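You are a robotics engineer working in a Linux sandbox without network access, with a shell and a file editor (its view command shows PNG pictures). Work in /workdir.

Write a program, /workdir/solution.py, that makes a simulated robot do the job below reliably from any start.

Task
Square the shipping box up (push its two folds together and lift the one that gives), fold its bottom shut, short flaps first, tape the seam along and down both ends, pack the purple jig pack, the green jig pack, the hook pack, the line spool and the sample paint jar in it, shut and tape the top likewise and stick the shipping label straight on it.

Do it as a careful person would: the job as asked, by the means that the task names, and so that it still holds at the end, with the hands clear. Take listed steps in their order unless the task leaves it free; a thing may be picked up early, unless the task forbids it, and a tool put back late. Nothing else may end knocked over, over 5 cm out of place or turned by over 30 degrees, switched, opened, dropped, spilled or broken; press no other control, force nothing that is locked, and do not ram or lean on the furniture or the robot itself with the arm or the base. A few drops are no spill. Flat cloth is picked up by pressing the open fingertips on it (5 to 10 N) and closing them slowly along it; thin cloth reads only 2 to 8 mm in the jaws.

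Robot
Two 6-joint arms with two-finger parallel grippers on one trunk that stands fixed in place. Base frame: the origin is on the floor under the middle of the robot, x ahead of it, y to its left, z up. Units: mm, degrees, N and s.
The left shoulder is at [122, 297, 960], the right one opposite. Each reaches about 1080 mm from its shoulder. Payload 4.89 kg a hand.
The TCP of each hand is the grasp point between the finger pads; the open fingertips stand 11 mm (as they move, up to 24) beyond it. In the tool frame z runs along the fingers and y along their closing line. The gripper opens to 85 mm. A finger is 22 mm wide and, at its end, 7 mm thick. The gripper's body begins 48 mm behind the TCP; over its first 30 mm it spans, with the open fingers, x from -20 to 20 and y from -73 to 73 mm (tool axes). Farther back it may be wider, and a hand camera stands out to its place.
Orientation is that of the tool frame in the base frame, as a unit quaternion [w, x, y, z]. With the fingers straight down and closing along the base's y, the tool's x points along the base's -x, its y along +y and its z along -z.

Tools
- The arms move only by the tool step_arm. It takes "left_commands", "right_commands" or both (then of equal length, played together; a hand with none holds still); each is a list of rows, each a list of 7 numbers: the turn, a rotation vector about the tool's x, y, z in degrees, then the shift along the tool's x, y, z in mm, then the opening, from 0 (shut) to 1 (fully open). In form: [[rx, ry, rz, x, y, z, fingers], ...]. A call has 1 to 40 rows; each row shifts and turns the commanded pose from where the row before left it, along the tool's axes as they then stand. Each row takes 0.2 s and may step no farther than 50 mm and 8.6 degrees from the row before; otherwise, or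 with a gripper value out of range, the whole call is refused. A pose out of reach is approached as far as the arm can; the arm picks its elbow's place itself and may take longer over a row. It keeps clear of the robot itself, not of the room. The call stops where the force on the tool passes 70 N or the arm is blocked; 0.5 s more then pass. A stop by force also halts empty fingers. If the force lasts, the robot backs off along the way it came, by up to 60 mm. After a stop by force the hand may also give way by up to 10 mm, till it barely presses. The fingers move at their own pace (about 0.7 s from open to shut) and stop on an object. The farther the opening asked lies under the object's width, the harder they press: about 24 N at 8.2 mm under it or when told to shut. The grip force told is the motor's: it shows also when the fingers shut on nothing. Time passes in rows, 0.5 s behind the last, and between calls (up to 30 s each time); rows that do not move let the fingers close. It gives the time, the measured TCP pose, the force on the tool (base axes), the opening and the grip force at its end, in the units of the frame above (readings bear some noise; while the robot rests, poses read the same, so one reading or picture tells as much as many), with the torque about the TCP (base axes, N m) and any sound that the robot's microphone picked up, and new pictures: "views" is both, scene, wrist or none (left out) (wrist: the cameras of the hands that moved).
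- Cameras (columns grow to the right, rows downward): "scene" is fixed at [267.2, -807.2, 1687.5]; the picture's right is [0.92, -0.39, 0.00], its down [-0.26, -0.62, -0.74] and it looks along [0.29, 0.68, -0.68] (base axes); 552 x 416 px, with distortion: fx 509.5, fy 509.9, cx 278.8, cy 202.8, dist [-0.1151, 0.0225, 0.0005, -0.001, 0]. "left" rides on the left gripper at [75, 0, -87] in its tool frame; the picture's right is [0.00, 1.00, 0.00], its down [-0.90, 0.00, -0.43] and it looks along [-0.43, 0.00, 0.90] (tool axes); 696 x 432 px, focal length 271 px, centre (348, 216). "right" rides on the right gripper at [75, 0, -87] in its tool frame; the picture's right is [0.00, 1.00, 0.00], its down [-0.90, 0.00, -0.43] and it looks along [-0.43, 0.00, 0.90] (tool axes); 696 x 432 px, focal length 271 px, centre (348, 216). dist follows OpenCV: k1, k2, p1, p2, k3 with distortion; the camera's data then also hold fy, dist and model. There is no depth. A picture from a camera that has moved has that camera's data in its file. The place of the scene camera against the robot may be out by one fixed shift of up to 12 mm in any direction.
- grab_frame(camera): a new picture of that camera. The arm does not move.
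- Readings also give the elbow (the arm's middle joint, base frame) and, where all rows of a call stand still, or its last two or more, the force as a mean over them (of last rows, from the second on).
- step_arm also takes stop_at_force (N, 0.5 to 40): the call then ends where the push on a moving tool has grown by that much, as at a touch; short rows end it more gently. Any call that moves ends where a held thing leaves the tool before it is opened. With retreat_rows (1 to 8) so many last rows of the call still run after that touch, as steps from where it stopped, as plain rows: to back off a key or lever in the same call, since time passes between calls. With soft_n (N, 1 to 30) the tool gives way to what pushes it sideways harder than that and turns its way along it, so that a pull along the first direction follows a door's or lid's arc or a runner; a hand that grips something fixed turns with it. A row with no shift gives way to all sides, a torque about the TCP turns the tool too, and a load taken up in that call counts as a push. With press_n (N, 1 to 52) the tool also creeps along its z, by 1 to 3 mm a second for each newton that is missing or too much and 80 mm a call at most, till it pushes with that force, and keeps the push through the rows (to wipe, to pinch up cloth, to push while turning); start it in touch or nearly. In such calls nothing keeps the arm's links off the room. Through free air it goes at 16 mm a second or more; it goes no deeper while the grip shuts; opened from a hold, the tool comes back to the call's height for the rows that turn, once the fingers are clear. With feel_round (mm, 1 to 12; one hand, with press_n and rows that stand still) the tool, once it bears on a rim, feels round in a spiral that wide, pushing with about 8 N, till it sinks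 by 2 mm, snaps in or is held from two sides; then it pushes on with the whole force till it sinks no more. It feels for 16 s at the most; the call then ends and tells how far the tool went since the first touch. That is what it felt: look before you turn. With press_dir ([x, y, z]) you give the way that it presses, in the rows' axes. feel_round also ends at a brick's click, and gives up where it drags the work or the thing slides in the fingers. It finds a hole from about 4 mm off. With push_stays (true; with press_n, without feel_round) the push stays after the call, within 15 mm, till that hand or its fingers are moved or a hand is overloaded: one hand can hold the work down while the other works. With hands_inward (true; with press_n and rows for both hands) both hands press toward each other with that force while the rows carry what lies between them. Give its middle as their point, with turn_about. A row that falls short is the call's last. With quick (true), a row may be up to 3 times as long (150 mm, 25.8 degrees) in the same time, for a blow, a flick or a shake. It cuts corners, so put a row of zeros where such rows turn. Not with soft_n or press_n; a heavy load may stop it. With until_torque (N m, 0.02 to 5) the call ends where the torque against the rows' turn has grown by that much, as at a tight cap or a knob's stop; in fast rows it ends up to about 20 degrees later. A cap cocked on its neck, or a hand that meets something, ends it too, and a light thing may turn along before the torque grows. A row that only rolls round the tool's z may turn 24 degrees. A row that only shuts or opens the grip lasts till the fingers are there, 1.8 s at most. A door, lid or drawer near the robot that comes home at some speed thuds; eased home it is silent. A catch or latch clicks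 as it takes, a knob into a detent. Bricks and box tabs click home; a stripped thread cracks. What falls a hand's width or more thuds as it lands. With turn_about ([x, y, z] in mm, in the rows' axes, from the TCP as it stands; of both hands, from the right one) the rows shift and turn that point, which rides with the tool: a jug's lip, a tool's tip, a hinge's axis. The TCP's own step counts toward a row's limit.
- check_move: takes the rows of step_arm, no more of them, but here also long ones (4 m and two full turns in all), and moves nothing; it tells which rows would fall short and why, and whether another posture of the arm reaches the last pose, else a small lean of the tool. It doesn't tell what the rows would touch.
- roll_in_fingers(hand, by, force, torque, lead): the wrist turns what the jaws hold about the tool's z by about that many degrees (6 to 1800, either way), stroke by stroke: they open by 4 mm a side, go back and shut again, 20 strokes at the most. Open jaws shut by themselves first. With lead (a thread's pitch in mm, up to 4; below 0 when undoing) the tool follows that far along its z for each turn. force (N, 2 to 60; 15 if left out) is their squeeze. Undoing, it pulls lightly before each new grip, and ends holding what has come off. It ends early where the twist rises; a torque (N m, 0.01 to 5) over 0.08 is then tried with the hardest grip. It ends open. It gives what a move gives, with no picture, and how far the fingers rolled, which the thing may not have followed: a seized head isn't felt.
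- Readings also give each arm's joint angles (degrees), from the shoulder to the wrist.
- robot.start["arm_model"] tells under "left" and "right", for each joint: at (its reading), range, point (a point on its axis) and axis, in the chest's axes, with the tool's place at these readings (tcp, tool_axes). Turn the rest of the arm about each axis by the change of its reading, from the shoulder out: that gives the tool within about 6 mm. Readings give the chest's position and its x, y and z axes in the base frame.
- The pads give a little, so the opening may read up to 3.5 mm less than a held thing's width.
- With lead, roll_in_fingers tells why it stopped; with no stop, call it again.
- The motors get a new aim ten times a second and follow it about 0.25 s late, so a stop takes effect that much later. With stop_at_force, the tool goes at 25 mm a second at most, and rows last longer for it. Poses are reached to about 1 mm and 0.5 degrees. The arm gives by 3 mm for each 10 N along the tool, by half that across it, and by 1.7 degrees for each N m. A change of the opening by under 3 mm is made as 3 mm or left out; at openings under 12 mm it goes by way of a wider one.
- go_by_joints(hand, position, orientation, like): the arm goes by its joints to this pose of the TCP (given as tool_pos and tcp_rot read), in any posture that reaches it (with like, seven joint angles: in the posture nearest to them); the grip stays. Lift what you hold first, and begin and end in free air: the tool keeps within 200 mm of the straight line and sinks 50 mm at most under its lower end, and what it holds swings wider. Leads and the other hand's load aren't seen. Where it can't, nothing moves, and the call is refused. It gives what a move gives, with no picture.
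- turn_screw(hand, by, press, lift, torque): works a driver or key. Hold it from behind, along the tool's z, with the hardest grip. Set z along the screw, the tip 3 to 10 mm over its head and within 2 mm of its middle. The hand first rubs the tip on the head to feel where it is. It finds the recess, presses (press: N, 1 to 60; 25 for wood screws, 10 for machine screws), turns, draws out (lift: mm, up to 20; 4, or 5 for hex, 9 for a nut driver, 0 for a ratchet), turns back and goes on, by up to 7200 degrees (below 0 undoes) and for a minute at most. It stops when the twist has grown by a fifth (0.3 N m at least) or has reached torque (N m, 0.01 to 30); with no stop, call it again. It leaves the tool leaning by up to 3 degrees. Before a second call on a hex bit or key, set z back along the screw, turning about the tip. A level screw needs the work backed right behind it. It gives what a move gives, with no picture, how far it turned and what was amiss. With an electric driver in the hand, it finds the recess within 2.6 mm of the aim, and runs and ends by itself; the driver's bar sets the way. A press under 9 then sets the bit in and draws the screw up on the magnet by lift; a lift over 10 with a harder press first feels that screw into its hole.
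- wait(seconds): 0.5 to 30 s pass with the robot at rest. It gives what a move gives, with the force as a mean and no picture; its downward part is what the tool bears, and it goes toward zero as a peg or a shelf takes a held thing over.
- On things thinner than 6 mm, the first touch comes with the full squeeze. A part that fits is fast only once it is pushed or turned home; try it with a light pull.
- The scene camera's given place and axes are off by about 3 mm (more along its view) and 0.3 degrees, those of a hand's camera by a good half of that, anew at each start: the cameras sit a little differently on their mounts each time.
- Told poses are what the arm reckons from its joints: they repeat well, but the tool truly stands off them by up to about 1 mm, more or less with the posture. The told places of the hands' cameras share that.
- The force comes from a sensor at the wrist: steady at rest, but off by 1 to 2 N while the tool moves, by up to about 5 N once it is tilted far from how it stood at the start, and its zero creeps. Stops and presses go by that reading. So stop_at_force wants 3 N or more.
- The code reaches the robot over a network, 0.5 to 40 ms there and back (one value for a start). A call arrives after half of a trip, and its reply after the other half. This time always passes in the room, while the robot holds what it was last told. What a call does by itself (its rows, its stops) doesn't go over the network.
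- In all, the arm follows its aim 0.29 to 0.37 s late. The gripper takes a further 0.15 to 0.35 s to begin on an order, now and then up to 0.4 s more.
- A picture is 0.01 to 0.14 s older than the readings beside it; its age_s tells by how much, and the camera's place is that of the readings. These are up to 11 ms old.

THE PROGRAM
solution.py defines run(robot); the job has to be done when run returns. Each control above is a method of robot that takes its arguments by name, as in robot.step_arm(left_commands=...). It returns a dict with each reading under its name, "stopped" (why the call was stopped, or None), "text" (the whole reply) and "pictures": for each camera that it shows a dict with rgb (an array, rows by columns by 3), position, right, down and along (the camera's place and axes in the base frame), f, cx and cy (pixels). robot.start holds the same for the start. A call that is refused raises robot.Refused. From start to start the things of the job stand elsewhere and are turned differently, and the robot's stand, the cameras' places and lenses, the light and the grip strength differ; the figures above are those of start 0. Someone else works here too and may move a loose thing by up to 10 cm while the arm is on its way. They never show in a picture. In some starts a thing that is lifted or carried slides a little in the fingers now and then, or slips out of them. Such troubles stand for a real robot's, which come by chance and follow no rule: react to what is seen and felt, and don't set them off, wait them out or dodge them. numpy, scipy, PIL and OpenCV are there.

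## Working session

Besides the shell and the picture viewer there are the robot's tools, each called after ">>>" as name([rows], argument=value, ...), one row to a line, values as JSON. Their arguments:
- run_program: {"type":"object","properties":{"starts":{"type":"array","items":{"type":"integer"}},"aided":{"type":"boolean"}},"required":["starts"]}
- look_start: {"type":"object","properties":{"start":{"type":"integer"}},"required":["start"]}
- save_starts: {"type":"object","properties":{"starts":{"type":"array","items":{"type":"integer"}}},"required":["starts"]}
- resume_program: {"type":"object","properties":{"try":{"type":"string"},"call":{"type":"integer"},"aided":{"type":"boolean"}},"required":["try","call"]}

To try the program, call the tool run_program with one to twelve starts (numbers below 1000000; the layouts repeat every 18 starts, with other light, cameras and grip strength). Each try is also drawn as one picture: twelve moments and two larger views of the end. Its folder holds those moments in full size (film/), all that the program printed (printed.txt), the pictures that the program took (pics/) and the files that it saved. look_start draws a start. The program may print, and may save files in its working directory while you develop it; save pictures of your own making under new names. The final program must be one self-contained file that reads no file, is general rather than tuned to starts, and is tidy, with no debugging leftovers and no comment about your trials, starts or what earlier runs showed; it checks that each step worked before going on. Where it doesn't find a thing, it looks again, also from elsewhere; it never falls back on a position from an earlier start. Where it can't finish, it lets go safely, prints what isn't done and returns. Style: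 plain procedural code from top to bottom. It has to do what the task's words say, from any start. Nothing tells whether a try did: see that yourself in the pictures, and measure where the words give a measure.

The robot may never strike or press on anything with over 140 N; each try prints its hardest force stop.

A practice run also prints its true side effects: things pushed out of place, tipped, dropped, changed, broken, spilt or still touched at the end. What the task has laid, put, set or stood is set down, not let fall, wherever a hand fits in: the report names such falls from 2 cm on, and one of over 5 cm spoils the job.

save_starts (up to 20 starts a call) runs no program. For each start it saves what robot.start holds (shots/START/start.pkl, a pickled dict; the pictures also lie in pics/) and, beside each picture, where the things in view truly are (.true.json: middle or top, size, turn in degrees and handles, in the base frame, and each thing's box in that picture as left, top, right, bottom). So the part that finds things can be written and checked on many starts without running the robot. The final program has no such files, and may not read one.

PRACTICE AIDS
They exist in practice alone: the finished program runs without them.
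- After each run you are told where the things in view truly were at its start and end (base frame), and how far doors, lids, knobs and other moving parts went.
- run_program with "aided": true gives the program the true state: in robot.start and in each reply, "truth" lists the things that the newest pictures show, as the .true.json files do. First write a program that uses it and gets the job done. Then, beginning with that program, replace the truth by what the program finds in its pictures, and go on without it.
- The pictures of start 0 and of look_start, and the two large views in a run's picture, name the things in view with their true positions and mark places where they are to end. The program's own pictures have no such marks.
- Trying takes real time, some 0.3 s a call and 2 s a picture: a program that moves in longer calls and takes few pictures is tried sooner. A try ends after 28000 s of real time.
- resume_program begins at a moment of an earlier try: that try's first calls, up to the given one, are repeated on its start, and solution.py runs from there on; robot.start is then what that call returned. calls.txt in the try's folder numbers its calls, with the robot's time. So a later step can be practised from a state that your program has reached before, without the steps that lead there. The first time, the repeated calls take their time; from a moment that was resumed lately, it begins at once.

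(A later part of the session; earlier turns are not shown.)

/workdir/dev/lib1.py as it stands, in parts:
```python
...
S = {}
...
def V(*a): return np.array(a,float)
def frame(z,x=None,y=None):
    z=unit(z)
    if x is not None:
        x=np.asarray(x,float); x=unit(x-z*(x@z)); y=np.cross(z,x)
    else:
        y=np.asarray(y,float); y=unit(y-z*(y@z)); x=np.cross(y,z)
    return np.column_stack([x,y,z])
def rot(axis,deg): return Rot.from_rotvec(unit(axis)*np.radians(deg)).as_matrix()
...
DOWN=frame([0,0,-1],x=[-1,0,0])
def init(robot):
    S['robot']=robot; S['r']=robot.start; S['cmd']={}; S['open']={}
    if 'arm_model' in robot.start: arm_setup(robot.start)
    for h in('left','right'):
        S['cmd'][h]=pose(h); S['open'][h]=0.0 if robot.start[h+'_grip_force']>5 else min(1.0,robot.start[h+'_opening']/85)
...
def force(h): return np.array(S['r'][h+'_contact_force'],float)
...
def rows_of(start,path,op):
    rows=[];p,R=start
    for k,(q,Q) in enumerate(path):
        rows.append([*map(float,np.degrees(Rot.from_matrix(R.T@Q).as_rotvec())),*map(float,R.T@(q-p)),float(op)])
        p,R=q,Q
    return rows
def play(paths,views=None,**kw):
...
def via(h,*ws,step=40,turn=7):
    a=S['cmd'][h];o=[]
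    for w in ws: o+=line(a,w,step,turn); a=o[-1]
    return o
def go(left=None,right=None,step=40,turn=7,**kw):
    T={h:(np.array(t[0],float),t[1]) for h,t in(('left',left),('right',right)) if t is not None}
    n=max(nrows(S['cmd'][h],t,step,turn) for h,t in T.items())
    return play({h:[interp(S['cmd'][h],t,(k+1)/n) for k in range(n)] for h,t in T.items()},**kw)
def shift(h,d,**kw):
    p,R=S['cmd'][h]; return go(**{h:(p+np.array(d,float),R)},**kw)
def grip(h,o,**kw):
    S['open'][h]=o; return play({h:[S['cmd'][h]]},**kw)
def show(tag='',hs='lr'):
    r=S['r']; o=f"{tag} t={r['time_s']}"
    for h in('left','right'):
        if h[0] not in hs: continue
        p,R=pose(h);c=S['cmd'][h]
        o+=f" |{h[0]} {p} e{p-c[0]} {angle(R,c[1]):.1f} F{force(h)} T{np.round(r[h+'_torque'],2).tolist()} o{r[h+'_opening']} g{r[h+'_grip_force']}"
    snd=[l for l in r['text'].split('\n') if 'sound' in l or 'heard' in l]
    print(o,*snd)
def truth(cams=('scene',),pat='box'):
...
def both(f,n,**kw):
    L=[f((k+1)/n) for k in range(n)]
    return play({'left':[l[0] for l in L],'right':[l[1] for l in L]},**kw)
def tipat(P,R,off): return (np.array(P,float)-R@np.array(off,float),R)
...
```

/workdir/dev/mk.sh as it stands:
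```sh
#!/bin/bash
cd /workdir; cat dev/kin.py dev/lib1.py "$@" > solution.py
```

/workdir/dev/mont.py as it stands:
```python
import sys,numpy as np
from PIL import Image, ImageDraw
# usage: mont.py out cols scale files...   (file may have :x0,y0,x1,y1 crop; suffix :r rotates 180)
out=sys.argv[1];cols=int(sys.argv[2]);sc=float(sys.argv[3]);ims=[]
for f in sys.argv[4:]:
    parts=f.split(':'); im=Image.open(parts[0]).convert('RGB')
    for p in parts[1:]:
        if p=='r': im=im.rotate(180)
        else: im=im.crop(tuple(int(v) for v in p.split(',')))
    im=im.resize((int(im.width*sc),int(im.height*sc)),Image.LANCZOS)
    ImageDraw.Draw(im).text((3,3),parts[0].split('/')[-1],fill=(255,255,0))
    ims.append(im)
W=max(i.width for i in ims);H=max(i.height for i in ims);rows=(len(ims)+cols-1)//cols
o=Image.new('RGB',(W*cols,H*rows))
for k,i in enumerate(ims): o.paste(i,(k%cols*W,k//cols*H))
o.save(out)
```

>>> run_program(starts=[0], aided=true)

```text
start 0: the program ran to its end; ended at 44 s after 17 calls; force stops 0; side effects: none; picture: runs/015_start0/film.png
truly, at the start (base frame, mm): shipping box middle [774.0, 290.0, 742.0], turned -90.0 degrees; jig pack middle [697.0, 589.0, 754.0], turned 168.0 degrees; shipping box inside top [734.0, 290.0, 833.0], turned -90.0 degrees; jig pack middle [698.0, 499.0, 754.0], turned -4.0 degrees; hook pack middle [681.0, -78.0, 752.0], turned -58.0 degrees; line spool middle [656.0, -291.0, 752.0], turned 163.0 degrees; sample paint jar middle [837.0, 708.0, 767.0], turned 7.0 degrees; shipping label middle [909.0, 542.0, 815.0], turned -121.0 degrees; shipping box left bottom flap middle [687.0, 320.0, 749.0], turned to 0.0 degrees (shut 90.0, open 0.0); shipping box front bottom flap middle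 [683.0, 290.0, 742.0], turned to 0.0 degrees (shut 90.0, open 0.0); shipping box back bottom flap middle [683.0, 110.0, 752.0], turned to 0.0 degrees (shut 90.0, open 0.0); shipping box right bottom flap middle [687.0, 80.0, 745.0], turned to -0.0 degrees (shut 90.0, open 0.0); shipping box left wall middle [774.0, 320.0, 749.0], turned to 2.0 degrees (shut 90.0, open 0.0); label feeder middle [924.0, 533.0, 777.0], turned -121.0 degrees; shipping box right wall middle [774.0, 80.0, 745.0], turned to 2.0 degrees (shut 90.0, open 0.0); shipping box back wall middle [774.0, 110.0, 752.0], turned to 178.0 degrees (shut 90.0, open 0.0)
truly, at the end (base frame, mm): shipping box middle [735.0, 162.0, 742.0], turned -90.0 degrees; jig pack middle [697.0, 589.0, 754.0], turned 168.0 degrees; shipping box inside top [695.0, 162.0, 834.0], turned -90.0 degrees; jig pack middle [698.0, 499.0, 754.0], turned -4.0 degrees; hook pack middle [681.0, -78.0, 752.0], turned -58.0 degrees; line spool middle [656.0, -291.0, 752.0], turned 163.0 degrees; sample paint jar middle [837.0, 708.0, 767.0], turned 7.0 degrees; shipping label middle [909.0, 542.0, 815.0], turned -121.0 degrees; shipping box back bottom flap middle [644.0, -11.0, 798.0], turned to 0.0 degrees (shut 90.0, open 0.0); shipping box right bottom flap middle [647.0, -45.0, 768.0], turned to 0.0 degrees (shut 90.0, open 0.0); shipping box back wall middle [735.0, -11.0, 798.0], turned to 163.1 degrees (shut 90.0, open 0.0); shipping box left bottom flap middle [647.0, 196.0, 772.0], turned to 0.0 degrees (shut 90.0, open 0.0); shipping box right wall middle [735.0, -45.0, 768.0], turned to 16.9 degrees (shut 90.0, open 0.0); shipping box left wall middle [735.0, 196.0, 772.0], turned to 16.9 degrees (shut 90.0, open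 0.0); shipping box front bottom flap middle [643.0, 162.0, 742.0], turned to 0.2 degrees (shut 90.0, open 0.0); shipping box back top flap middle [826.0, -11.0, 798.0], turned to 0.1 degrees (shut 90.0, open 0.0)
truly, parts that move: shipping box left bottom flap turns from 90 (shut) to 0 (open) degrees: 0 at the start, 0 to 0 on the way, 0 at the end; shipping box front bottom flap turns from 90 (shut) to 0 (open) degrees: 0 at the start, 0 to 0.2 on the way, 0.2 at the end; shipping box back bottom flap turns from 90 (shut) to 0 (open) degrees: 0 at the start, 0 to 0 on the way, 0 at the end; shipping box right bottom flap turns from 90 (shut) to 0 (open) degrees: -0 at the start, -0 to -0 on the way, 0 at the end; shipping box left wall turns from 90 (shut) to 0 (open) degrees: 2 at the start, 2 to 79.7 on the way, 16.9 at the end; shipping box right wall turns from 90 (shut) to 0 (open) degrees: 2 at the start, 2 to 79.7 on the way, 16.9 at the end; shipping box back wall turns from 90 (shut) to 0 (open) degrees: 178 at the start, 100.3 to 178 on the way, 163.1 at the end; shipping box left top flap turns from 90 (shut) to 0 (open) degrees: 0 at the start, 0 to 0 on the way, 0 at the end
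sq t=7.5 |l [774.1 414.9 767.1] e[ 0.1 11.9  1.6] 1.7 F[-2.1 31.4  1.1] T[0.66, -0.1, 0.0] o0.0 g17.8 |r [776.4 -18.9 765.6] e[  2.4 -11.9   0.1] 1.3 F[  0.  -32.4   1.8] T[-0.3, 0.0, -0.22] o0.0 g19.4
ease t=11.3 |l [774.5 418.1 766.7] e[0.5 1.1 1.2] 0.3 F[-0.5  2.6  2.2] T[0.14, -0.01, 0.0] o0.0 g18.2 |r [773.4 -16.8 798.6] e[-0.6 -1.8 -0.4] 0.1 F[-0.5 -4.3 -0.7] T[-0.06, -0.08, -0.04] o0.0 g19.3
50 t=15.2 |l [735.3 302.6 764.1] e[0.3 2.8 0.3] 0.5 F[ 0.3  8.2 -1.8] T[0.07, 0.05, -0.05] o0.0 g18.3 |r [736.6 -91.8 887.4] e[ 1.6 -2.8  3.4] 0.3 F[-0.5 -7.9  4. ] T[0.27, -0.07, -0.03] o0.0 g19.3
   TRUTH shipping box:[735.0, 165.0, 744.0] y-90 t1 back wall:128 front B:0 inside:[696.0, 162.0, 836.0] y-90 tNone left B:0 left T:0 left wall:52 right B:-0 right T:-0 right wall:52
top t=18.4 |l [734.7 308.2 765.9] e[-0.3  8.4  2.1] 1.0 F[-1.4 21.8 -0.8] T[0.35, -0.11, 0.04] o0.0 g17.9 |r [737.4 -13.5 925.2] e[ 2.4 -4.7 20.6] 1.9 F[ -2.4 -14.   38.1] T[1.05, 0.16, -0.01] o0.0 g19.6
   TRUTH shipping box:[736.0, 167.0, 745.0] y-89 t1 back B:0 back wall:100 inside:[696.0, 164.0, 837.0] y-89 tNone left B:0 left T:0 left wall:80 right B:-0 right T:-0 right wall:80
back t=20.5 |l [735.1 299.6 764.1] e[ 0.1 -0.2  0.3] 0.3 F[0.1 0.5 0.2] T[-0.06, 0.07, -0.09] o0.0 g18.1 |r [735.4 -78.4 871.5] e[ 0.4  0.3 -0.3] 0.2 F[-0.3 -1.6 -0.9] T[0.15, -0.01, -0.03] o0.0 g19.4
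   TRUTH shipping box:[735.0, 161.0, 742.0] y-90 t0 back T:0 back wall:128 inside:[695.0, 161.0, 834.0] y-90 tNone left B:0 left T:0 left wall:52 right B:0 right T:-0 right wall:52
   TRUTH shipping box:[735.0, 162.0, 742.0] y-90 t0 back B:0 back T:0 back wall:163 front B:0 inside:[695.0, 162.0, 834.0] y-90 tNone left B:0 left wall:17 right B:0 right wall:17
   q [ -1.6  12.2 105.8 118.2  89.8  -1.4] [ 21.7  24.4  88.9 113.2  89.9  21.8]
[600.4 -60.5 949.8] [600.5 -59.9 950. ]
   TRUTH shipping box:[735.0, 162.0, 742.0] y-90 t0 back B:0 back T:0 back wall:163 front B:0 inside:[695.0, 162.0, 834.0] y-90 tNone left B:0 left wall:17 right B:0 right wall:17
```

```bash
cd /workdir; cat runs/015_start0/calls.txt | cut -c1-100; cat > dev/e12.py <<'E'
def run(robot):
    init(robot); S['open']['left']=S['open']['right']=0
    xw=735;yb=46
    def arc(t,r,tilt): 
        t=np.radians(t); return tipat([xw,yb-r*np.cos(t),745+r*np.sin(t)],rot(X,tilt)@DOWN,(0,7,24))
    go(right=arc(80,167,40),left=(S['cmd']['left'][0]+V(0,8,5),S['cmd']['left'][1]),step=3); show('a')
    play({'left':via('left',(S['cmd']['left'][0]+V(0,60,100),S['cmd']['left'][1]),(V(520,330,900),frame([1,-0.3,-0.4],x=[-1,0,-1])))}); show('b'); truth(['left'],'wall|box')
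    for top in (100,120,140):
        play({'right':[arc(t,168,40*(140-t)/60) for t in np.arange(top-17.5,top+1,2.5)]}); show(top,'r'); truth(['left'],'wall|box')
    for k in range(3):
        shift('right',[0,0,15],step=5); show('up','r'); truth(['left'],'wall|box')
    shift('right',[0,0,100],step=10); show('up','r'); truth(['left'],'wall|box')
    robot.wait(seconds=20); truth(['left'],'wall|box')
E
dev/mk.sh dev/e12.py
```

```text
1 2.3 s step_arm
2 4.2 s step_arm
3 5.0 s step_arm
4 7.5 s step_arm
5 9.4 s step_arm
6 11.3 s step_arm
7 15.2 s step_arm
8 15.2 s grab_frame
9 18.4 s step_arm
10 18.5 s grab_frame
11 20.5 s step_arm
12 20.6 s grab_frame
13 23.6 s step_arm
14 23.6 s grab_frame
15 23.6 s grab_frame
16 44.1 s wait
17 44.1 s grab_frame
```

```bash
cd /workdir; cat > dev/sq.py <<'E'
def square(xc,yl,xw,yl2,top=80):
    def rp(P,R=DOWN): return tipat(P,R,(0,7,24))
    def lp(P,R=DOWN): return tipat(P,R,(0,-7,24))
    yr=yl-420
    S['open']['left']=0;S['open']['right']=0
    go(right=rp([xc,yr-15,850]),left=lp([xc,yl+15,850]))
    go(right=rp([xc,yr-15,741.5]),left=lp([xc,yl+15,741.5]),step=20)
    go(right=rp([xc,yr-3,741.5]),left=lp([xc,yl+3,741.5]))
    go(right=rp([xc,yr+10,741.5]),left=lp([xc,yl-14,741.5]),step=2)
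    shift('right',[0,0,18],step=3)
    go(right=rp([xc,yr+2,775]),left=lp([xc,yl,741.5]),step=3)
    def arc(t,y,x,r=180,dz=-12,R=DOWN):
        t=np.radians(t); return rp([x,y-240-r*np.cos(t)-2*np.sin(t),743+r*np.sin(t)+dz],R)
    def f1(f):
        x=xc+(xw-xc)*f; y=yl+(yl2-yl)*f
        return lp([x,y,741.5+7*f],rot(X,-36*f)@DOWN),arc(14+36*f,y,x,180-10*f,-12*(1-f),rot(X,40*f)@DOWN)
    both(f1,16); show('50')
    R=rot(X,40)@DOWN
    play({'right':[arc(t,yl2,xw,170,0,R) for t in np.arange(53,top+1,3)]}); show('top')
E
sed -i "s/init(robot); S\['open'\]\['left'\]=S\['open'\]\['right'\]=0/init(robot); square(774,410,735,280,83)/; s/yb=46/yb=42/; s/arc(80,167,40)/arc(83,167,40)/" dev/e12.py; dev/mk.sh dev/sq.py dev/e12.py
```

```text
(no output)
```

>>> run_program(starts=[0], aided=true)

```text
start 0: the program ran to its end; ended at 56 s after 27 calls; force stops 0; side effects: none; picture: runs/016_start0/film.png
truly, at the start (base frame, mm): shipping box middle [774.0, 290.0, 742.0], turned -90.0 degrees; jig pack middle [697.0, 589.0, 754.0], turned 168.0 degrees; shipping box inside top [734.0, 290.0, 833.0], turned -90.0 degrees; jig pack middle [698.0, 499.0, 754.0], turned -4.0 degrees; hook pack middle [681.0, -78.0, 752.0], turned -58.0 degrees; line spool middle [656.0, -291.0, 752.0], turned 163.0 degrees; sample paint jar middle [837.0, 708.0, 767.0], turned 7.0 degrees; shipping label middle [909.0, 542.0, 815.0], turned -121.0 degrees; shipping box left bottom flap middle [687.0, 320.0, 749.0], turned to 0.0 degrees (shut 90.0, open 0.0); shipping box front bottom flap middle [683.0, 290.0, 742.0], turned to 0.0 degrees (shut 90.0, open 0.0); shipping box back bottom flap middle [683.0, 110.0, 752.0], turned to 0.0 degrees (shut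 90.0, open 0.0); shipping box right bottom flap middle [687.0, 80.0, 745.0], turned to -0.0 degrees (shut 90.0, open 0.0); shipping box left wall middle [774.0, 320.0, 749.0], turned to 2.0 degrees (shut 90.0, open 0.0); label feeder middle [924.0, 533.0, 777.0], turned -121.0 degrees; shipping box right wall middle [774.0, 80.0, 745.0], turned to 2.0 degrees (shut 90.0, open 0.0); shipping box back wall middle [774.0, 110.0, 752.0], turned to 178.0 degrees (shut 90.0, open 0.0)
truly, at the end (base frame, mm): shipping box middle [736.0, 254.0, 742.0], turned -90.0 degrees; jig pack middle [697.0, 589.0, 754.0], turned 168.0 degrees; shipping box inside top [696.0, 254.0, 833.0], turned -90.0 degrees; jig pack middle [698.0, 499.0, 754.0], turned -4.0 degrees; hook pack middle [681.0, -78.0, 752.0], turned -58.0 degrees; line spool middle [656.0, -291.0, 752.0], turned 163.0 degrees; sample paint jar middle [837.0, 708.0, 767.0], turned 7.0 degrees; shipping label middle [909.0, 542.0, 815.0], turned -121.0 degrees; shipping box back wall middle [736.0, 81.0, 794.0], turned to 164.5 degrees (shut 90.0, open 0.0); shipping box left bottom flap middle [648.0, 288.0, 770.0], turned to -0.0 degrees (shut 90.0, open 0.0); shipping box back bottom flap middle [644.0, 81.0, 794.0], turned to 0.1 degrees (shut 90.0, open 0.0); shipping box back top flap middle [827.0, 81.0, 794.0], turned to 0.1 degrees (shut 90.0, open 0.0); shipping box front bottom flap middle [644.0, 254.0, 742.0], turned to 0.0 degrees (shut 90.0, open 0.0); shipping box right wall middle [736.0, 47.0, 766.0], turned to 15.5 degrees (shut 90.0, open 0.0); shipping box left wall middle [736.0, 288.0, 770.0], turned to 15.5 degrees (shut 90.0, open 0.0); shipping box right bottom flap middle [648.0, 47.0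, 766.0], turned to -0.0 degrees (shut 90.0, open 0.0)
truly, parts that move: shipping box left bottom flap turns from 90 (shut) to 0 (open) degrees: 0 at the start, 0 to 0 on the way, -0 at the end; shipping box front bottom flap turns from 90 (shut) to 0 (open) degrees: 0 at the start, 0 to 0 on the way, 0 at the end; shipping box back bottom flap turns from 90 (shut) to 0 (open) degrees: 0 at the start, 0 to 0.1 on the way, 0.1 at the end; shipping box right bottom flap turns from 90 (shut) to 0 (open) degrees: -0 at the start, -0 to -0 on the way, -0 at the end; shipping box left wall turns from 90 (shut) to 0 (open) degrees: 2 at the start, 2 to 82.5 on the way, 15.5 at the end; shipping box right wall turns from 90 (shut) to 0 (open) degrees: 2 at the start, 2 to 82.4 on the way, 15.5 at the end; shipping box back wall turns from 90 (shut) to 0 (open) degrees: 178 at the start, 97.6 to 178 on the way, 164.5 at the end; shipping box left top flap turns from 90 (shut) to 0 (open) degrees: 0 at the start, 0 to 0 on the way, 0 at the end
 g17.9 |r [735.2   0.6 924.6] e[ 0.2 -0.3 -0. ] 0.3 F[-1.1 -0.9 -0.7] T[0.17, -0.11, -0.11] o0.0 g19.8
   TRUTH shipping box:[736.0, 254.0, 742.0] y-90 t0 back B:0 back T:0 back wall:164 front B:0 inside:[696.0, 254.0, 833.0] y-90 tNone left B:-0 right B:-0 right T:-0 right wall:16
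100 t=25.2 |r [735.7  54.2 928.6] e[ 0.7  0.1 -0.2] 0.3 F[-0.4 -0.9 -0.4] T[0.14, -0.05, -0.03] o0.0 g19.6
   TRUTH shipping box:[736.0, 254.0, 742.0] y-90 t0 back B:0 back T:0 back wall:164 front B:0 inside:[696.0, 254.0, 833.0] y-90 tNone left B:-0 right B:-0 right T:-0 right wall:16
120 t=27.5 |r [735.5 113.8 912.6] e[0.5 0.1 0.4] 0.1 F[-0.9 -0.6 -0.1] T[0.1, -0.11, -0.03] o0.0 g19.5
   TRUTH shipping box:[736.0, 254.0, 742.0] y-90 t0 back B:0 back T:0 back wall:164 front B:0 inside:[696.0, 254.0, 833.0] y-90 tNone left B:-0 right B:-0 right T:-0 right wall:16
140 t=29.8 |r [735.2 164.  876.7] e[ 0.2  0.3 -0.3] 0.3 F[-0.2  0.4  0. ] T[-0.05, -0.03, -0.01] o0.0 g20.0
   TRUTH shipping box:[736.0, 254.0, 742.0] y-90 t0 back B:0 back T:0 back wall:164 inside:[696.0, 254.0, 833.0] y-90 tNone left B:-0 left wall:16 right B:-0 right T:-0 right wall:16
up t=31.1 |r [735.4 163.9 892.1] e[0.4 0.2 0.1] 0.3 F[ 0.  -0.3 -0.3] T[0.04, 0.01, -0.02] o0.0 g19.2
   TRUTH shipping box:[736.0, 254.0, 742.0] y-90 t0 back B:0 back T:0 back wall:164 inside:[696.0, 254.0, 833.0] y-90 tNone left B:-0 left wall:16 right B:-0 right T:-0 right wall:16
up t=32.4 |r [735.4 163.8 906.7] e[ 0.4  0.1 -0.3] 0.3 F[-0.1  0.2 -0.4] T[-0.02, -0.01, -0.01] o0.0 g19.4
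   TRUTH shipping box:[736.0, 254.0, 742.0] y-90 t0 back B:0 back T:0 back wall:164 inside:[696.0, 254.0, 833.0] y-90 tNone left B:-0 left wall:16 right B:-0 right T:-0 right wall:16
up t=33.7 |r [735.2 164.  922.3] e[0.2 0.3 0.3] 0.3 F[-0.1  0.  -0.5] T[0.0, -0.01, -0.01] o0.0 g19.2
   TRUTH shipping box:[736.0, 254.0, 742.0] y-90 t0 back B:0 back T:0 back wall:164 inside:[696.0, 254.0, 833.0] y-90 tNone left B:-0 left wall:16 right B:-0 right T:-0 right wall:16
RESYNC right 60.6 time_s: 35.4
up t=35.4 |r [734.1 162.4 961.4] e[0. 0. 0.] 0.0 F[-0.2  0.  -0.5] T[-0.01, -0.02, -0.01] o0.0 g19.3
   TRUTH shipping box:[736.0, 254.0, 742.0] y-90 t0 back B:0 back T:0 back wall:164 front B:0 inside:[696.0, 254.0, 833.0] y-90 tNone left B:-0 left wall:16 right B:-0 right wall:16
   TRUTH shipping box:[736.0, 254.0, 742.0] y-90 t0 back B:0 back T:0 back wall:164 front B:0 inside:[696.0, 254.0, 833.0] y-90 tNone left B:-0 left wall:16 right B:-0 right wall:16
```

```bash
cd /workdir; head -5 runs/016_start0/printed.txt | cut -c1-330; cat >> dev/lib1.py <<'E'
def tb(cams=('left',),tag=''):
    T={}
    for c in cams:
        r=S['robot'].grab_frame(camera=c) if c else S['r']
        for t in r.get('truth',[]): T[t['name']]=t
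    o=[]
    for n,t in sorted(T.items()):
        if n=='shipping box': o.append(f"box{[round(v) for v in t['centre']]}y{t['yaw']:.0f}t{t.get('tilt')}")
        elif 'flap' in n and abs(t['now'])>1.5: w=n.split(); o.append(f"{w[2][0]}{w[3][0].upper()}:{t['now']:.0f}")
        elif 'wall' in n and not any(x.startswith('th') for x in o): o.append(f"th:{180-t['now'] if 'back' in n else t['now']:.0f}")
        elif 'tape' in n and 'roll' not in n and 'gun' not in n: o.append(str(t))
    F=lambda h:f"{h[0]}F{force(h).round().astype(int).tolist()}"
    print(tag,f"t={S['r']['time_s']}",F('left'),F('right'),' '.join(o))
    return T
E
cat > dev/e12.py <<'E'
def run(robot):
    init(robot); square(774,410,735,280,86)
    xw=735;yb=42
    def arc(t,r,tilt): 
        t=np.radians(t); return tipat([xw,yb-r*np.cos(t),745+r*np.sin(t)],rot(X,tilt)@DOWN,(0,7,24))
    go(right=arc(86,159,40),step=3); tb(tag='a')
    RP=frame([1,-0.2,-0.8],x=[-1,0,-1])
    play({'left':via('left',(S['cmd']['left'][0]+V(0,60,100),S['cmd']['left'][1]),(V(480,330,880),RP),tipat([560,200,800],RP,(0,0,24)),tipat([622,190,760],RP,(0,0,24)))}); tb(tag='b')
    shift('left',[0,0,-18],step=3); tb(tag='pin')
    for top in (106,126,146):
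        play({'right':[arc(t,169,40*max(0,140-t)/54) for t in np.arange(top-17.5,top+1,2.5)]}); tb(tag=top)
    play({'right':[arc(t,169,40*max(0,140-t)/54) for t in np.arange(141,85,-5)]}); tb(tag='back')
    shift('right',[0,-30,20],step=5); tb(tag='up')
    shift('right',[0,-120,0],step=10); tb(tag='up')
    robot.wait(seconds=20); tb()
E
sed -i "s/; show('50')//; s/; show('top')//" dev/sq.py; dev/mk.sh dev/sq.py dev/e12.py
```

```text
50 t=15.2 |l [735.6 301.1 763.9] e[0.6 1.3 0.1] 0.3 F[-0.3  3.7 -1.8] T[0.06, 0.04, -0.04] o0.0 g18.3 |r [736.4 -93.  888.2] e[ 1.4 -1.4  1.1] 0.2 F[-0.9 -4.8  0.5] T[0.27, -0.1, -0.07] o0.0 g19.3
top t=18.0 |l [735.5 301.4 764. ] e[0.5 1.6 0.2] 0.3 F[-0.8  5.6 -2. ] T[-0.04, -0.06, 0.03] o0.0 g18.1 |r [735.7  -5.  929.6] e[ 0.7 -1.5  4. ] 0.2 F[-0.5 -4.3  6.5] T[0.31, -0.02, -0.07] o0.0 g19.9
a t=19.5 |l [735.4 307.8 769.2] e[0.4 0.  0.4] 0.2 F[-0.4  0.2 -1. ] T[-0.03, 0.02, -0.08] o0.0 g17.7 |r [735.2   0.5 924.5] e[ 0.2 -0.4 -0.1] 0.3 F[-0.6 -2.3 -0.3] T[0.16, -0.05, -0.04] o0.0 g19.0
b t=22.9 |l [520.3 330.1 900.8] e[0.3 0.1 0.8] 0.2 F[ 2.9 -1.  -4.8] T[-0.35, -0.47, 0.13] o0.0 g17.9 |r [735.2   0.6 924.6] e[ 0.2 -0.3 -0. ] 0.3 F[-1.1 -0.9 -0.7] T[0.17, -0.11, -0.11] o0.0 g19.8
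   TRUTH shipping box:[736.0, 254.0, 742.0] y-90 t0 back B:0 back T:0 back wall:164 front B:0 inside:[696.0, 254.0, 833.0] y-90 tNone left B:-0 right B:-0 right T:-0 right wall:16
```

>>> run_program(starts=[0], aided=true)

```text
start 0: the program ran to its end; ended at 61 s after 28 calls; force stops 0; side effects: none; picture: runs/017_start0/film.png
truly, at the start (base frame, mm): shipping box middle [774.0, 290.0, 742.0], turned -90.0 degrees; jig pack middle [697.0, 589.0, 754.0], turned 168.0 degrees; shipping box inside top [734.0, 290.0, 833.0], turned -90.0 degrees; jig pack middle [698.0, 499.0, 754.0], turned -4.0 degrees; hook pack middle [681.0, -78.0, 752.0], turned -58.0 degrees; line spool middle [656.0, -291.0, 752.0], turned 163.0 degrees; sample paint jar middle [837.0, 708.0, 767.0], turned 7.0 degrees; shipping label middle [909.0, 542.0, 815.0], turned -121.0 degrees; shipping box left bottom flap middle [687.0, 320.0, 749.0], turned to 0.0 degrees (shut 90.0, open 0.0); shipping box front bottom flap middle [683.0, 290.0, 742.0], turned to 0.0 degrees (shut 90.0, open 0.0); shipping box back bottom flap middle [683.0, 110.0, 752.0], turned to 0.0 degrees (shut 90.0, open 0.0); shipping box right bottom flap middle [687.0, 80.0, 745.0], turned to -0.0 degrees (shut 90.0, open 0.0); shipping box left wall middle [774.0, 320.0, 749.0], turned to 2.0 degrees (shut 90.0, open 0.0); label feeder middle [924.0, 533.0, 777.0], turned -121.0 degrees; shipping box right wall middle [774.0, 80.0, 745.0], turned to 2.0 degrees (shut 90.0, open 0.0); shipping box back wall middle [774.0, 110.0, 752.0], turned to 178.0 degrees (shut 90.0, open 0.0)
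truly, at the end (base frame, mm): shipping box middle [736.0, 252.0, 742.0], turned -90.0 degrees; jig pack middle [697.0, 589.0, 754.0], turned 168.0 degrees; shipping box inside top [696.0, 252.0, 833.0], turned -90.0 degrees; jig pack middle [698.0, 499.0, 754.0], turned -4.0 degrees; hook pack middle [681.0, -78.0, 752.0], turned -58.0 degrees; line spool middle [656.0, -291.0, 752.0], turned 163.0 degrees; sample paint jar middle [837.0, 708.0, 767.0], turned 7.0 degrees; shipping label middle [909.0, 542.0, 815.0], turned -121.0 degrees; shipping box left bottom flap middle [648.0, 287.0, 773.0], turned to -0.0 degrees (shut 90.0, open 0.0); shipping box front bottom flap middle [645.0, 252.0, 742.0], turned to 0.0 degrees (shut 90.0, open 0.0); shipping box right wall middle [736.0, 46.0, 770.0], turned to 18.0 degrees (shut 90.0, open 0.0); shipping box left wall middle [736.0, 287.0, 773.0], turned to 18.0 degrees (shut 90.0, open 0.0); shipping box back wall middle [736.0, 81.0, 801.0], turned to 162.0 degrees (shut 90.0, open 0.0); shipping box right bottom flap middle [649.0, 46.0, 770.0], turned to -0.0 degrees (shut 90.0, open 0.0); shipping box right top flap middle [824.0, 46.0, 770.0], turned to -0.0 degrees (shut 90.0, open 0.0); shipping box back bottom flap middle [645.0, 81.0, 801.0], turned to 0.1 degrees (shut 90.0, open 0.0)
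truly, parts that move: shipping box left bottom flap turns from 90 (shut) to 0 (open) degrees: 0 at the start, 0 to 0 on the way, -0 at the end; shipping box front bottom flap turns from 90 (shut) to 0 (open) degrees: 0 at the start, 0 to 0 on the way, 0 at the end; shipping box back bottom flap turns from 90 (shut) to 0 (open) degrees: 0 at the start, 0 to 0.1 on the way, 0.1 at the end; shipping box right bottom flap turns from 90 (shut) to 0 (open) degrees: -0 at the start, -0 to -0 on the way, -0 at the end; shipping box left wall turns from 90 (shut) to 0 (open) degrees: 2 at the start, 2 to 88.2 on the way, 18 at the end; shipping box right wall turns from 90 (shut) to 0 (open) degrees: 2 at the start, 2 to 88.2 on the way, 18 at the end; shipping box back wall turns from 90 (shut) to 0 (open) degrees: 178 at the start, 91.9 to 178 on the way, 162 at the end; shipping box left top flap turns from 90 (shut) to 0 (open) degrees: 0 at the start, 0 to 0 on the way, -0 at the end
a t=19.9 lF[0, 2, 0] rF[0, -3, 0] box[735, 158, 742]y-90t0 th:88
RESYNC left 206.3 time_s: 22.9
b t=22.9 lF[2, -1, -4] rF[-1, -1, 0] box[736, 252, 742]y-90t0 th:18
pin t=24.9 lF[2, -1, -4] rF[-1, -1, -1] box[736, 252, 742]y-90t0 th:18
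106 t=27.1 lF[2, -1, -4] rF[0, -1, -1] box[736, 252, 742]y-90t0 th:18
126 t=29.4 lF[2, -1, -4] rF[-1, -1, 0] box[736, 252, 742]y-90t0 th:18
146 t=31.7 lF[2, 0, -4] rF[0, 0, 0] box[736, 252, 742]y-90t0 th:18
back t=34.8 lF[2, 0, -4] rF[-1, -1, 0] box[736, 252, 742]y-90t0 th:18
up t=37.1 lF[2, 0, -4] rF[-1, -1, -1] box[736, 252, 742]y-90t0 th:18
up t=40.2 lF[2, 0, -4] rF[-1, -1, -1] box[736, 252, 742]y-90t0 th:18
 t=40.2 lF[2, 0, -4] rF[-1, -1, -1] box[736, 252, 742]y-90t0 th:18
```

```bash
cd /workdir; cat >> dev/lib1.py <<'E'
def chk(paths,tag=''):
    n=max(len(p) for p in paths.values())
    a={h+'_commands':rows_of(S['cmd'][h],list(p)+[p[-1]]*(n-len(p)),S['open'][h]) for h,p in paths.items()}
    t=S['robot'].check_move(**a)['text']
    if 'short' in t: print('CHK',tag,t[:400].replace('\n',' / '))
    return t
E
cat > dev/e13.py <<'E'
def flapR(th,tilt,up=-1):
    t=np.radians(th); d=V(0,-np.cos(t),np.sin(t)); a=np.radians(tilt)
    return frame(X*np.cos(a)-d*np.sin(a),x=d*up)
def run(robot):
    init(robot); S['open']['left']=0
    yb=42
    def fp(th,x=628,r=90):
        t=np.radians(th); return (V(x,yb-r*np.cos(t),743+r*np.sin(t)),flapR(th,0))
    RP=frame([1,-0.2,-0.8],x=[-1,0,-1])
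    chk({'left':via('left',(V(480,330,880),RP),tipat([560,200,800],RP,(0,0,24)),tipat([622,190,760],RP,(0,0,24)),step=150,turn=30)},'pin')
    S['open']['right']=0.25
    P=via('right',(V(560,-50,850),fp(17)[1]),fp(17,570)); chk({'right':P},'in')
    play({'right':P}); go(right=fp(17),step=10); tb(tag='in'); grip('right',0); show('grip','r')
    last=17
    for top in (90,120,150):
        play({'right':[fp(t) for t in np.arange(last+5,top+1,5)]}); T=tb(tag=top); show('','r')
        play({'right':[fp(t) for t in np.arange(top-5,top-61,-5)]}); tb(tag=top-60); show('','r'); last=top-60
    go(right=fp(80),turn=4); grip('right',0.9); tb(tag='open',cams=['left','scene'])
    robot.wait(seconds=20); tb()
E
dev/mk.sh dev/e13.py
```

```text
(no output)
```

>>> resume_program(try="015_start0", call=13, aided=true)

```text
start 0: the program ran to its end; ended at 76 s after 24 calls; force stops 0; side effects: none; picture: runs/018_start0/film.png
truly, at the start (base frame, mm): shipping box middle [774.0, 290.0, 742.0], turned -90.0 degrees; jig pack middle [697.0, 589.0, 754.0], turned 168.0 degrees; shipping box inside top [734.0, 290.0, 833.0], turned -90.0 degrees; jig pack middle [698.0, 499.0, 754.0], turned -4.0 degrees; hook pack middle [681.0, -78.0, 752.0], turned -58.0 degrees; line spool middle [656.0, -291.0, 752.0], turned 163.0 degrees; sample paint jar middle [837.0, 708.0, 767.0], turned 7.0 degrees; shipping label middle [909.0, 542.0, 815.0], turned -121.0 degrees; shipping box left bottom flap middle [687.0, 320.0, 749.0], turned to 0.0 degrees (shut 90.0, open 0.0); shipping box front bottom flap middle [683.0, 290.0, 742.0], turned to 0.0 degrees (shut 90.0, open 0.0); shipping box back bottom flap middle [683.0, 110.0, 752.0], turned to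 0.0 degrees (shut 90.0, open 0.0); shipping box right bottom flap middle [687.0, 80.0, 745.0], turned to -0.0 degrees (shut 90.0, open 0.0); shipping box left wall middle [774.0, 320.0, 749.0], turned to 2.0 degrees (shut 90.0, open 0.0); label feeder middle [924.0, 533.0, 777.0], turned -121.0 degrees; shipping box right wall middle [774.0, 80.0, 745.0], turned to 2.0 degrees (shut 90.0, open 0.0); shipping box back wall middle [774.0, 110.0, 752.0], turned to 178.0 degrees (shut 90.0, open 0.0)
truly, at the end (base frame, mm): shipping box middle [746.0, 163.0, 742.0], turned -90.0 degrees; jig pack middle [697.0, 589.0, 754.0], turned 168.0 degrees; shipping box inside top [706.0, 163.0, 833.0], turned -90.0 degrees; jig pack middle [698.0, 499.0, 754.0], turned -4.0 degrees; hook pack middle [681.0, -78.0, 752.0], turned -58.0 degrees; line spool middle [656.0, -291.0, 752.0], turned 163.0 degrees; sample paint jar middle [837.0, 708.0, 767.0], turned 7.0 degrees; shipping label middle [909.0, 542.0, 815.0], turned -121.0 degrees; shipping box right bottom flap middle [658.0, 9.0, 827.0], turned to 0.4 degrees (shut 90.0, open 0.0); shipping box back bottom flap middle [654.0, 98.0, 913.0], turned to 0.4 degrees (shut 90.0, open 0.0); shipping box right wall middle [746.0, 9.0, 827.0], turned to 68.6 degrees (shut 90.0, open 0.0); shipping box left bottom flap middle [658.0, 252.0, 828.0], turned to -0.0 degrees (shut 90.0, open 0.0); shipping box back wall middle [746.0, 98.0, 913.0], turned to 111.4 degrees (shut 90.0, open 0.0); shipping box front bottom flap middle [654.0, 163.0, 742.0], turned to 0.7 degrees (shut 90.0, open 0.0); shipping box left wall middle [746.0, 252.0, 828.0], turned to 68.6 degrees (shut 90.0, open 0.0); shipping box right top flap middle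 [833.0, 9.0, 827.0], turned to -0.0 degrees (shut 90.0, open 0.0)
truly, parts that move: shipping box left bottom flap turns from 90 (shut) to 0 (open) degrees: 0 at the start, 0 to 0 on the way, -0 at the end; shipping box front bottom flap turns from 90 (shut) to 0 (open) degrees: 0 at the start, 0 to 0.7 on the way, 0.7 at the end; shipping box back bottom flap turns from 90 (shut) to 0 (open) degrees: 0 at the start, 0 to 0.4 on the way, 0.4 at the end; shipping box right bottom flap turns from 90 (shut) to 0 (open) degrees: -0 at the start, -0.6 to 1.5 on the way, 0.4 at the end; shipping box left wall turns from 90 (shut) to 0 (open) degrees: 2 at the start, 2 to 135 on the way, 68.6 at the end; shipping box right wall turns from 90 (shut) to 0 (open) degrees: 2 at the start, 2 to 135 on the way, 68.6 at the end; shipping box back wall turns from 90 (shut) to 0 (open) degrees: 178 at the start, 45 to 178 on the way, 111.4 at the end; shipping box left top flap turns from 90 (shut) to 0 (open) degrees: 0 at the start, 0 to 0 on the way, 0 at the end
CHK pin left hand would fall short: row 2 (row 2: the arm would meet the robot's body; short by 9.0 mm and 3.0 degrees; another posture of the arm reaches the last pose)
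in t=29.9 lF[0, 0, 0] rF[-37, -2, 3] box[735, 162, 742]y-90t0 th:17
grip t=31.4 |r [618.2 -44.  768.6] e[-9.8  0.1 -0.7] 1.1 F[-27.7  -0.2   0. ] T[0.05, 0.63, -0.14] o3.5 g19.5
90 t=34.9 lF[-1, 0, 0] rF[2, 1, 0] box[749, 163, 742]y-91t0 th:86
 t=34.9 |r [628.4  36.1 832.2] e[ 0.4 -1.2 -0.7] 0.1 F[1.7 1.1 0. ] T[0.27, -0.07, -0.25] o3.5 g19.6
30 t=38.0 lF[-1, 0, 0] rF[2, 1, -1] box[747, 160, 743]y-90t0 th:30
 t=38.0 |r [628.3 -36.8 788.6] e[ 0.3 -0.9  0.6] 0.3 F[ 1.8  1.1 -1.2] T[0.0, -0.05, -0.26] o3.5 g19.4
120 t=42.3 lF[-1, 0, 0] rF[2, 0, 0] box[748, 162, 743]y-90t1 th:119
 t=42.3 |r [628.2  85.  822.1] e[ 0.2 -2.   1.2] 0.3 F[ 2.   0.2 -0.3] T[0.15, -0.1, -0.2] o3.5 g19.9
60 t=45.4 lF[-1, 0, 0] rF[1, 1, -1] box[747, 161, 743]y-90t1 th:60
 t=45.4 |r [628.3  -4.2 822.5] e[ 0.3 -1.2  1.6] 0.6 F[ 1.   1.  -1.1] T[0.04, -0.01, -0.18] o3.5 g19.5
150 t=49.7 lF[0, 0, 0] rF[1, -15, 37] th:135
 t=49.7 |r [629.1 112.9 805.1] e[ 1.1 -7.  17.1] 2.7 F[  1.  -15.1  36.7] T[0.55, -0.71, -0.45] o8.3 g23.8
90 t=52.8 lF[0, 0, 0] rF[1, 1, -1] box[746, 163, 743]y-90t1 th:90
 t=52.8 |r [628.1  41.2 835. ] e[ 0.1 -0.8  2. ] 0.3 F[ 1.4  1.  -1.2] T[0.07, -0.05, -0.19] o3.5 g19.8
open t=55.8 lF[-1, 0, 0] rF[1, 2, -1] box[746, 163, 742]y-90t0 th:69
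 t=55.8 lF[-1, 0, 0] rF[1, 2, -1] box[746, 163, 742]y-90t0 th:69
```

```bash
cd /workdir; cat runs/018_start0/calls.txt | tr '\n' ';'; cat > dev/e14.py <<'E'
def flapR(th,tilt,up=-1):
    t=np.radians(th); d=V(0,-np.cos(t),np.sin(t)); a=np.radians(tilt)
    return frame(X*np.cos(a)-d*np.sin(a),x=d*up)
def run(robot):
    init(robot); S['open']['left']=0
    yb=42
    def fp(th,x=628,r=90):
        t=np.radians(th); return (V(x,yb-r*np.cos(t),743+r*np.sin(t)),flapR(th,0))
    for hold in (30,90):
        grip('right',0)
        play({'right':[fp(t) for t in np.arange(85,131,5)]}); tb(tag='130')
        for k in range(hold//30): S['r']=robot.wait(seconds=30); show('','r')
        play({'right':[fp(t) for t in np.arange(125,79,-5)]})
        grip('right',0.9); tb(tag='open')
E
dev/mk.sh dev/e14.py
```

```text
1 2.3 s step_arm;2 4.2 s step_arm;3 5.0 s step_arm;4 7.5 s step_arm;5 9.4 s step_arm;6 11.3 s step_arm;7 15.2 s step_arm;8 15.2 s grab_frame;9 18.4 s step_arm;10 18.5 s grab_frame;11 20.5 s step_arm;12 20.6 s grab_frame;13 23.6 s step_arm;14 23.6 s check_move;15 23.6 s check_move;16 28.1 s step_arm;17 29.9 s step_arm;18 30.0 s grab_frame;19 31.4 s step_arm;20 34.9 s step_arm;21 34.9 s grab_frame;22 38.0 s step_arm;23 38.0 s grab_frame;24 42.3 s step_arm;25 42.3 s grab_frame;26 45.4 s step_arm;27 45.4 s grab_frame;28 49.7 s step_arm;29 49.7 s grab_frame;30 52.8 s step_arm;31 52.8 s grab_frame;32 54.1 s step_arm;33 55.8 s step_arm;34 55.8 s grab_frame;35 55.8 s grab_frame;36 76.3 s wait;37 76.3 s grab_frame;
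```

>>> resume_program(try="018_start0", call=32, aided=true)

```text
start 0: the program ran to its end; ended at 193 s after 16 calls; force stops 0; side effects: none; picture: runs/019_start0/film.png
truly, at the start (base frame, mm): shipping box middle [774.0, 290.0, 742.0], turned -90.0 degrees; jig pack middle [697.0, 589.0, 754.0], turned 168.0 degrees; shipping box inside top [734.0, 290.0, 833.0], turned -90.0 degrees; jig pack middle [698.0, 499.0, 754.0], turned -4.0 degrees; hook pack middle [681.0, -78.0, 752.0], turned -58.0 degrees; line spool middle [656.0, -291.0, 752.0], turned 163.0 degrees; sample paint jar middle [837.0, 708.0, 767.0], turned 7.0 degrees; shipping label middle [909.0, 542.0, 815.0], turned -121.0 degrees; shipping box left bottom flap middle [687.0, 320.0, 749.0], turned to 0.0 degrees (shut 90.0, open 0.0); shipping box front bottom flap middle [683.0, 290.0, 742.0], turned to 0.0 degrees (shut 90.0, open 0.0); shipping box back bottom flap middle [683.0, 110.0, 752.0], turned to 0.0 degrees (shut 90.0, open 0.0); shipping box right bottom flap middle [687.0, 80.0, 745.0], turned to -0.0 degrees (shut 90.0, open 0.0); shipping box left wall middle [774.0, 320.0, 749.0], turned to 2.0 degrees (shut 90.0, open 0.0); label feeder middle [924.0, 533.0, 777.0], turned -121.0 degrees; shipping box right wall middle [774.0, 80.0, 745.0], turned to 2.0 degrees (shut 90.0, open 0.0); shipping box back wall middle [774.0, 110.0, 752.0], turned to 178.0 degrees (shut 90.0, open 0.0)
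truly, at the end (base frame, mm): shipping box middle [747.0, 164.0, 742.0], turned -90.0 degrees; jig pack middle [697.0, 589.0, 754.0], turned 168.0 degrees; shipping box inside top [708.0, 164.0, 833.0], turned -90.0 degrees; jig pack middle [698.0, 499.0, 754.0], turned -4.0 degrees; hook pack middle [681.0, -78.0, 752.0], turned -58.0 degrees; line spool middle [656.0, -291.0, 752.0], turned 163.0 degrees; sample paint jar middle [837.0, 708.0, 767.0], turned 7.0 degrees; shipping label middle [909.0, 542.0, 815.0], turned -121.0 degrees; shipping box right bottom flap middle [660.0, 21.0, 831.0], turned to 0.1 degrees (shut 90.0, open 0.0); shipping box right wall middle [747.0, 21.0, 831.0], turned to 76.3 degrees (shut 90.0, open 0.0); shipping box back bottom flap middle [656.0, 122.0, 920.0], turned to 0.4 degrees (shut 90.0, open 0.0); shipping box left bottom flap middle [660.0, 265.0, 832.0], turned to -0.0 degrees (shut 90.0, open 0.0); shipping box front bottom flap middle [656.0, 164.0, 743.0], turned to 1.2 degrees (shut 90.0, open 0.0); shipping box back wall middle [747.0, 122.0, 920.0], turned to 103.7 degrees (shut 90.0, open 0.0); shipping box left wall middle [747.0, 265.0, 832.0], turned to 76.3 degrees (shut 90.0, open 0.0); shipping box right top flap middle [835.0, 21.0, 831.0], turned to -0.0 degrees (shut 90.0, open 0.0)
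truly, parts that move: shipping box left bottom flap turns from 90 (shut) to 0 (open) degrees: 0 at the start, 0 to 0 on the way, -0 at the end; shipping box front bottom flap turns from 90 (shut) to 0 (open) degrees: 0 at the start, 0 to 1.6 on the way, 1.2 at the end; shipping box back bottom flap turns from 90 (shut) to 0 (open) degrees: 0 at the start, 0 to 0.5 on the way, 0.4 at the end; shipping box right bottom flap turns from 90 (shut) to 0 (open) degrees: -0 at the start, -1 to 1.5 on the way, 0.1 at the end; shipping box left wall turns from 90 (shut) to 0 (open) degrees: 2 at the start, 2 to 135 on the way, 76.3 at the end; shipping box right wall turns from 90 (shut) to 0 (open) degrees: 2 at the start, 2 to 135 on the way, 76.3 at the end; shipping box back wall turns from 90 (shut) to 0 (open) degrees: 178 at the start, 45 to 178 on the way, 103.7 at the end; shipping box back top flap turns from 90 (shut) to 0 (open) degrees: 0.1 at the start, 0.1 to 0.1 on the way, 0.1 at the end
130 t=57.6 lF[0, 0, 0] rF[2, 1, 1] box[746, 164, 742]y-90t0 th:130
 t=88.2 |r [627.5  99.1 812.5] e[-0.5 -0.8  0.6] 0.3 F[1.4 0.9 0.6] T[0.03, -0.17, -0.22] o3.5 g19.9
open t=92.7 lF[-1, 0, 0] rF[1, 1, -1] box[745, 165, 742]y-90t0 th:75
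130 t=97.3 lF[0, 0, 0] rF[2, 0, 2] box[747, 162, 743]y-90t2 th:130 fB:2
 t=127.8 |r [627.9  99.8 813.3] e[-0.1 -0.1  1.4] 0.5 F[1.5 1.3 3. ] T[-0.03, -0.23, -0.2] o3.5 g19.5
 t=158.3 |r [627.9  99.8 813.3] e[-0.1 -0.1  1.4] 0.5 F[1.6 1.3 2.8] T[-0.02, -0.25, -0.2] o3.5 g19.1
 t=188.8 |r [627.9  99.8 813.3] e[-0.1 -0.1  1.4] 0.5 F[1.6 1.4 2.8] T[-0.03, -0.25, -0.24] o3.5 g19.4
open t=193.2 lF[-1, 0, 0] rF[1, 1, 0] box[747, 164, 742]y-90t0 th:76
```

```bash
cd /workdir; ls runs/019_start0/film; python3 dev/mont.py /tmp/m.png 2 0.9 runs/019_start0/film/06* runs/019_start0/pics/$(ls runs/019_start0/pics | grep left.png | tail -1)
```

```text
00_21s.png
01_28s.png
02_35s.png
03_42s.png
04_50s.png
05_55s.png
06_88s.png
07_95s.png
08_128s.png
09_158s.png
10_189s.png
11_193s.png
```

View /workdir/runs/019_start0/film.png

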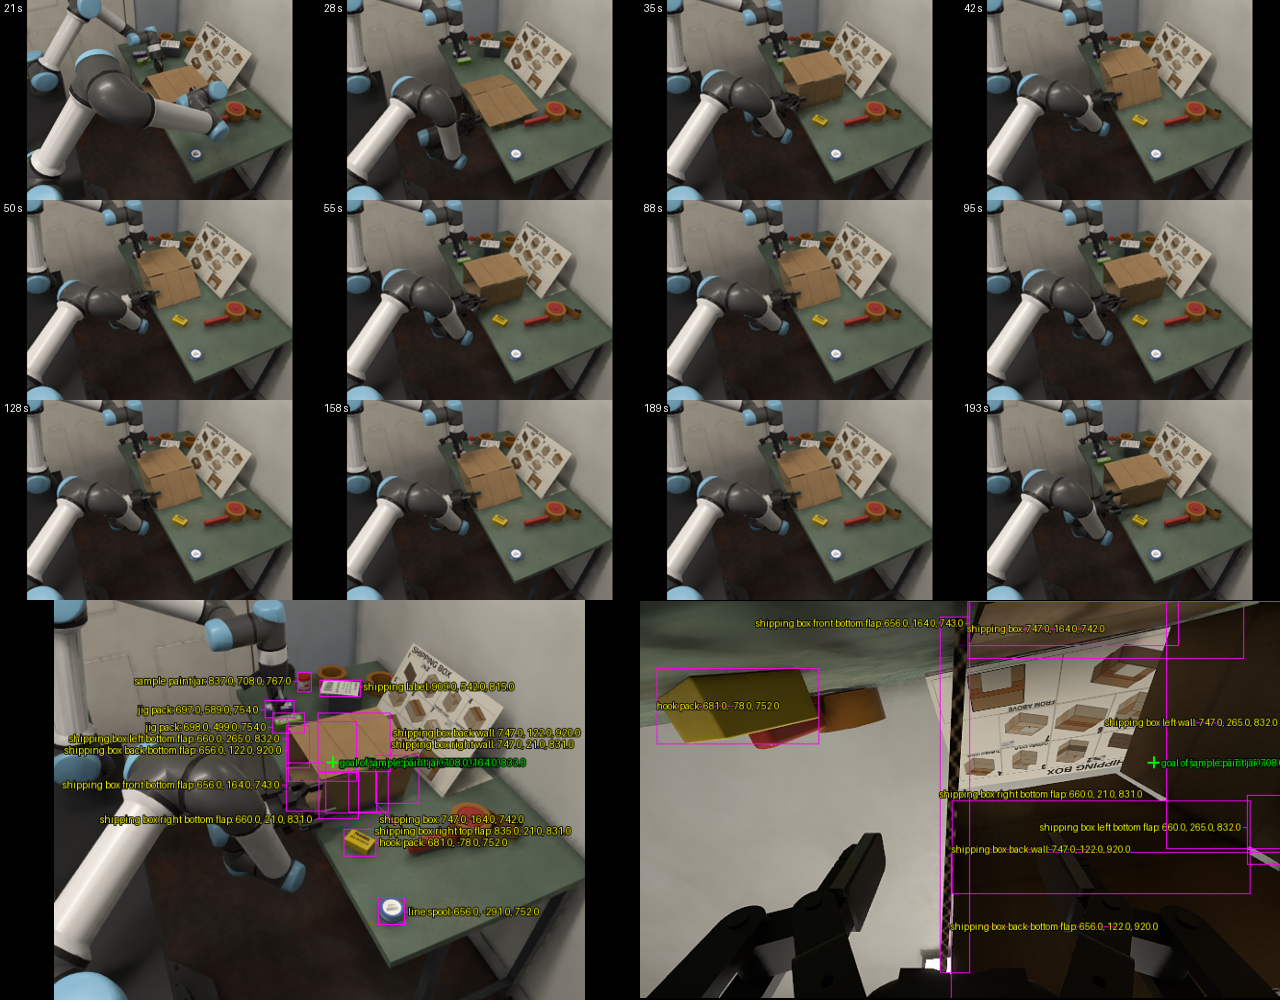

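```bash
cd /workdir; cat >> dev/lib1.py <<'E'
import re
def probe(paths):
    n=max(len(p) for p in paths.values())
    a={h+'_commands':rows_of(S['cmd'][h],list(p)+[p[-1]]*(n-len(p)),S['open'][h]) for h,p in paths.items()}
    t=S['robot'].check_move(**a)['text']
    o=re.findall(r'(left|right) hand would fall short: rows? ([^(]*)\(row \d+: ([^;]*); short by ([\d.]+) mm and ([\d.]+)',t)
    if not o and 'short' in t: return t[:200]
    return ' '.join(f"{h[0]}[{r.strip()}]{w.replace('the arm would meet ','')[:22]}:{float(d):.0f}/{float(g):.0f}" for h,r,w,d,g in o) or 'ok'
E
cat > dev/e15.py <<'E'
def run(robot):
    init(robot)
    go(right=(V(540,30,850),S['cmd']['right'][1]))
    for up in(-1,1):
      for tilt in (0,15,30,45):
        R0=frame([np.cos(np.radians(tilt)),0,-np.sin(np.radians(tilt))],x=Z*up)
        o=[]
        for x0 in(630,680,730):
            L=[(V(x0-70,284,900),R0),(V(x0-60,284,833),R0),(V(x0,284,833),R0)]+[(V(x0+(735-x0)*f,284,833+160*f),rot(Y,90*f)@R0) for f in(.33,.67,1)]
            o.append(probe({'left':L}))
        print(up,tilt,o)
E
dev/mk.sh dev/e15.py
```

```text
(no output)
```

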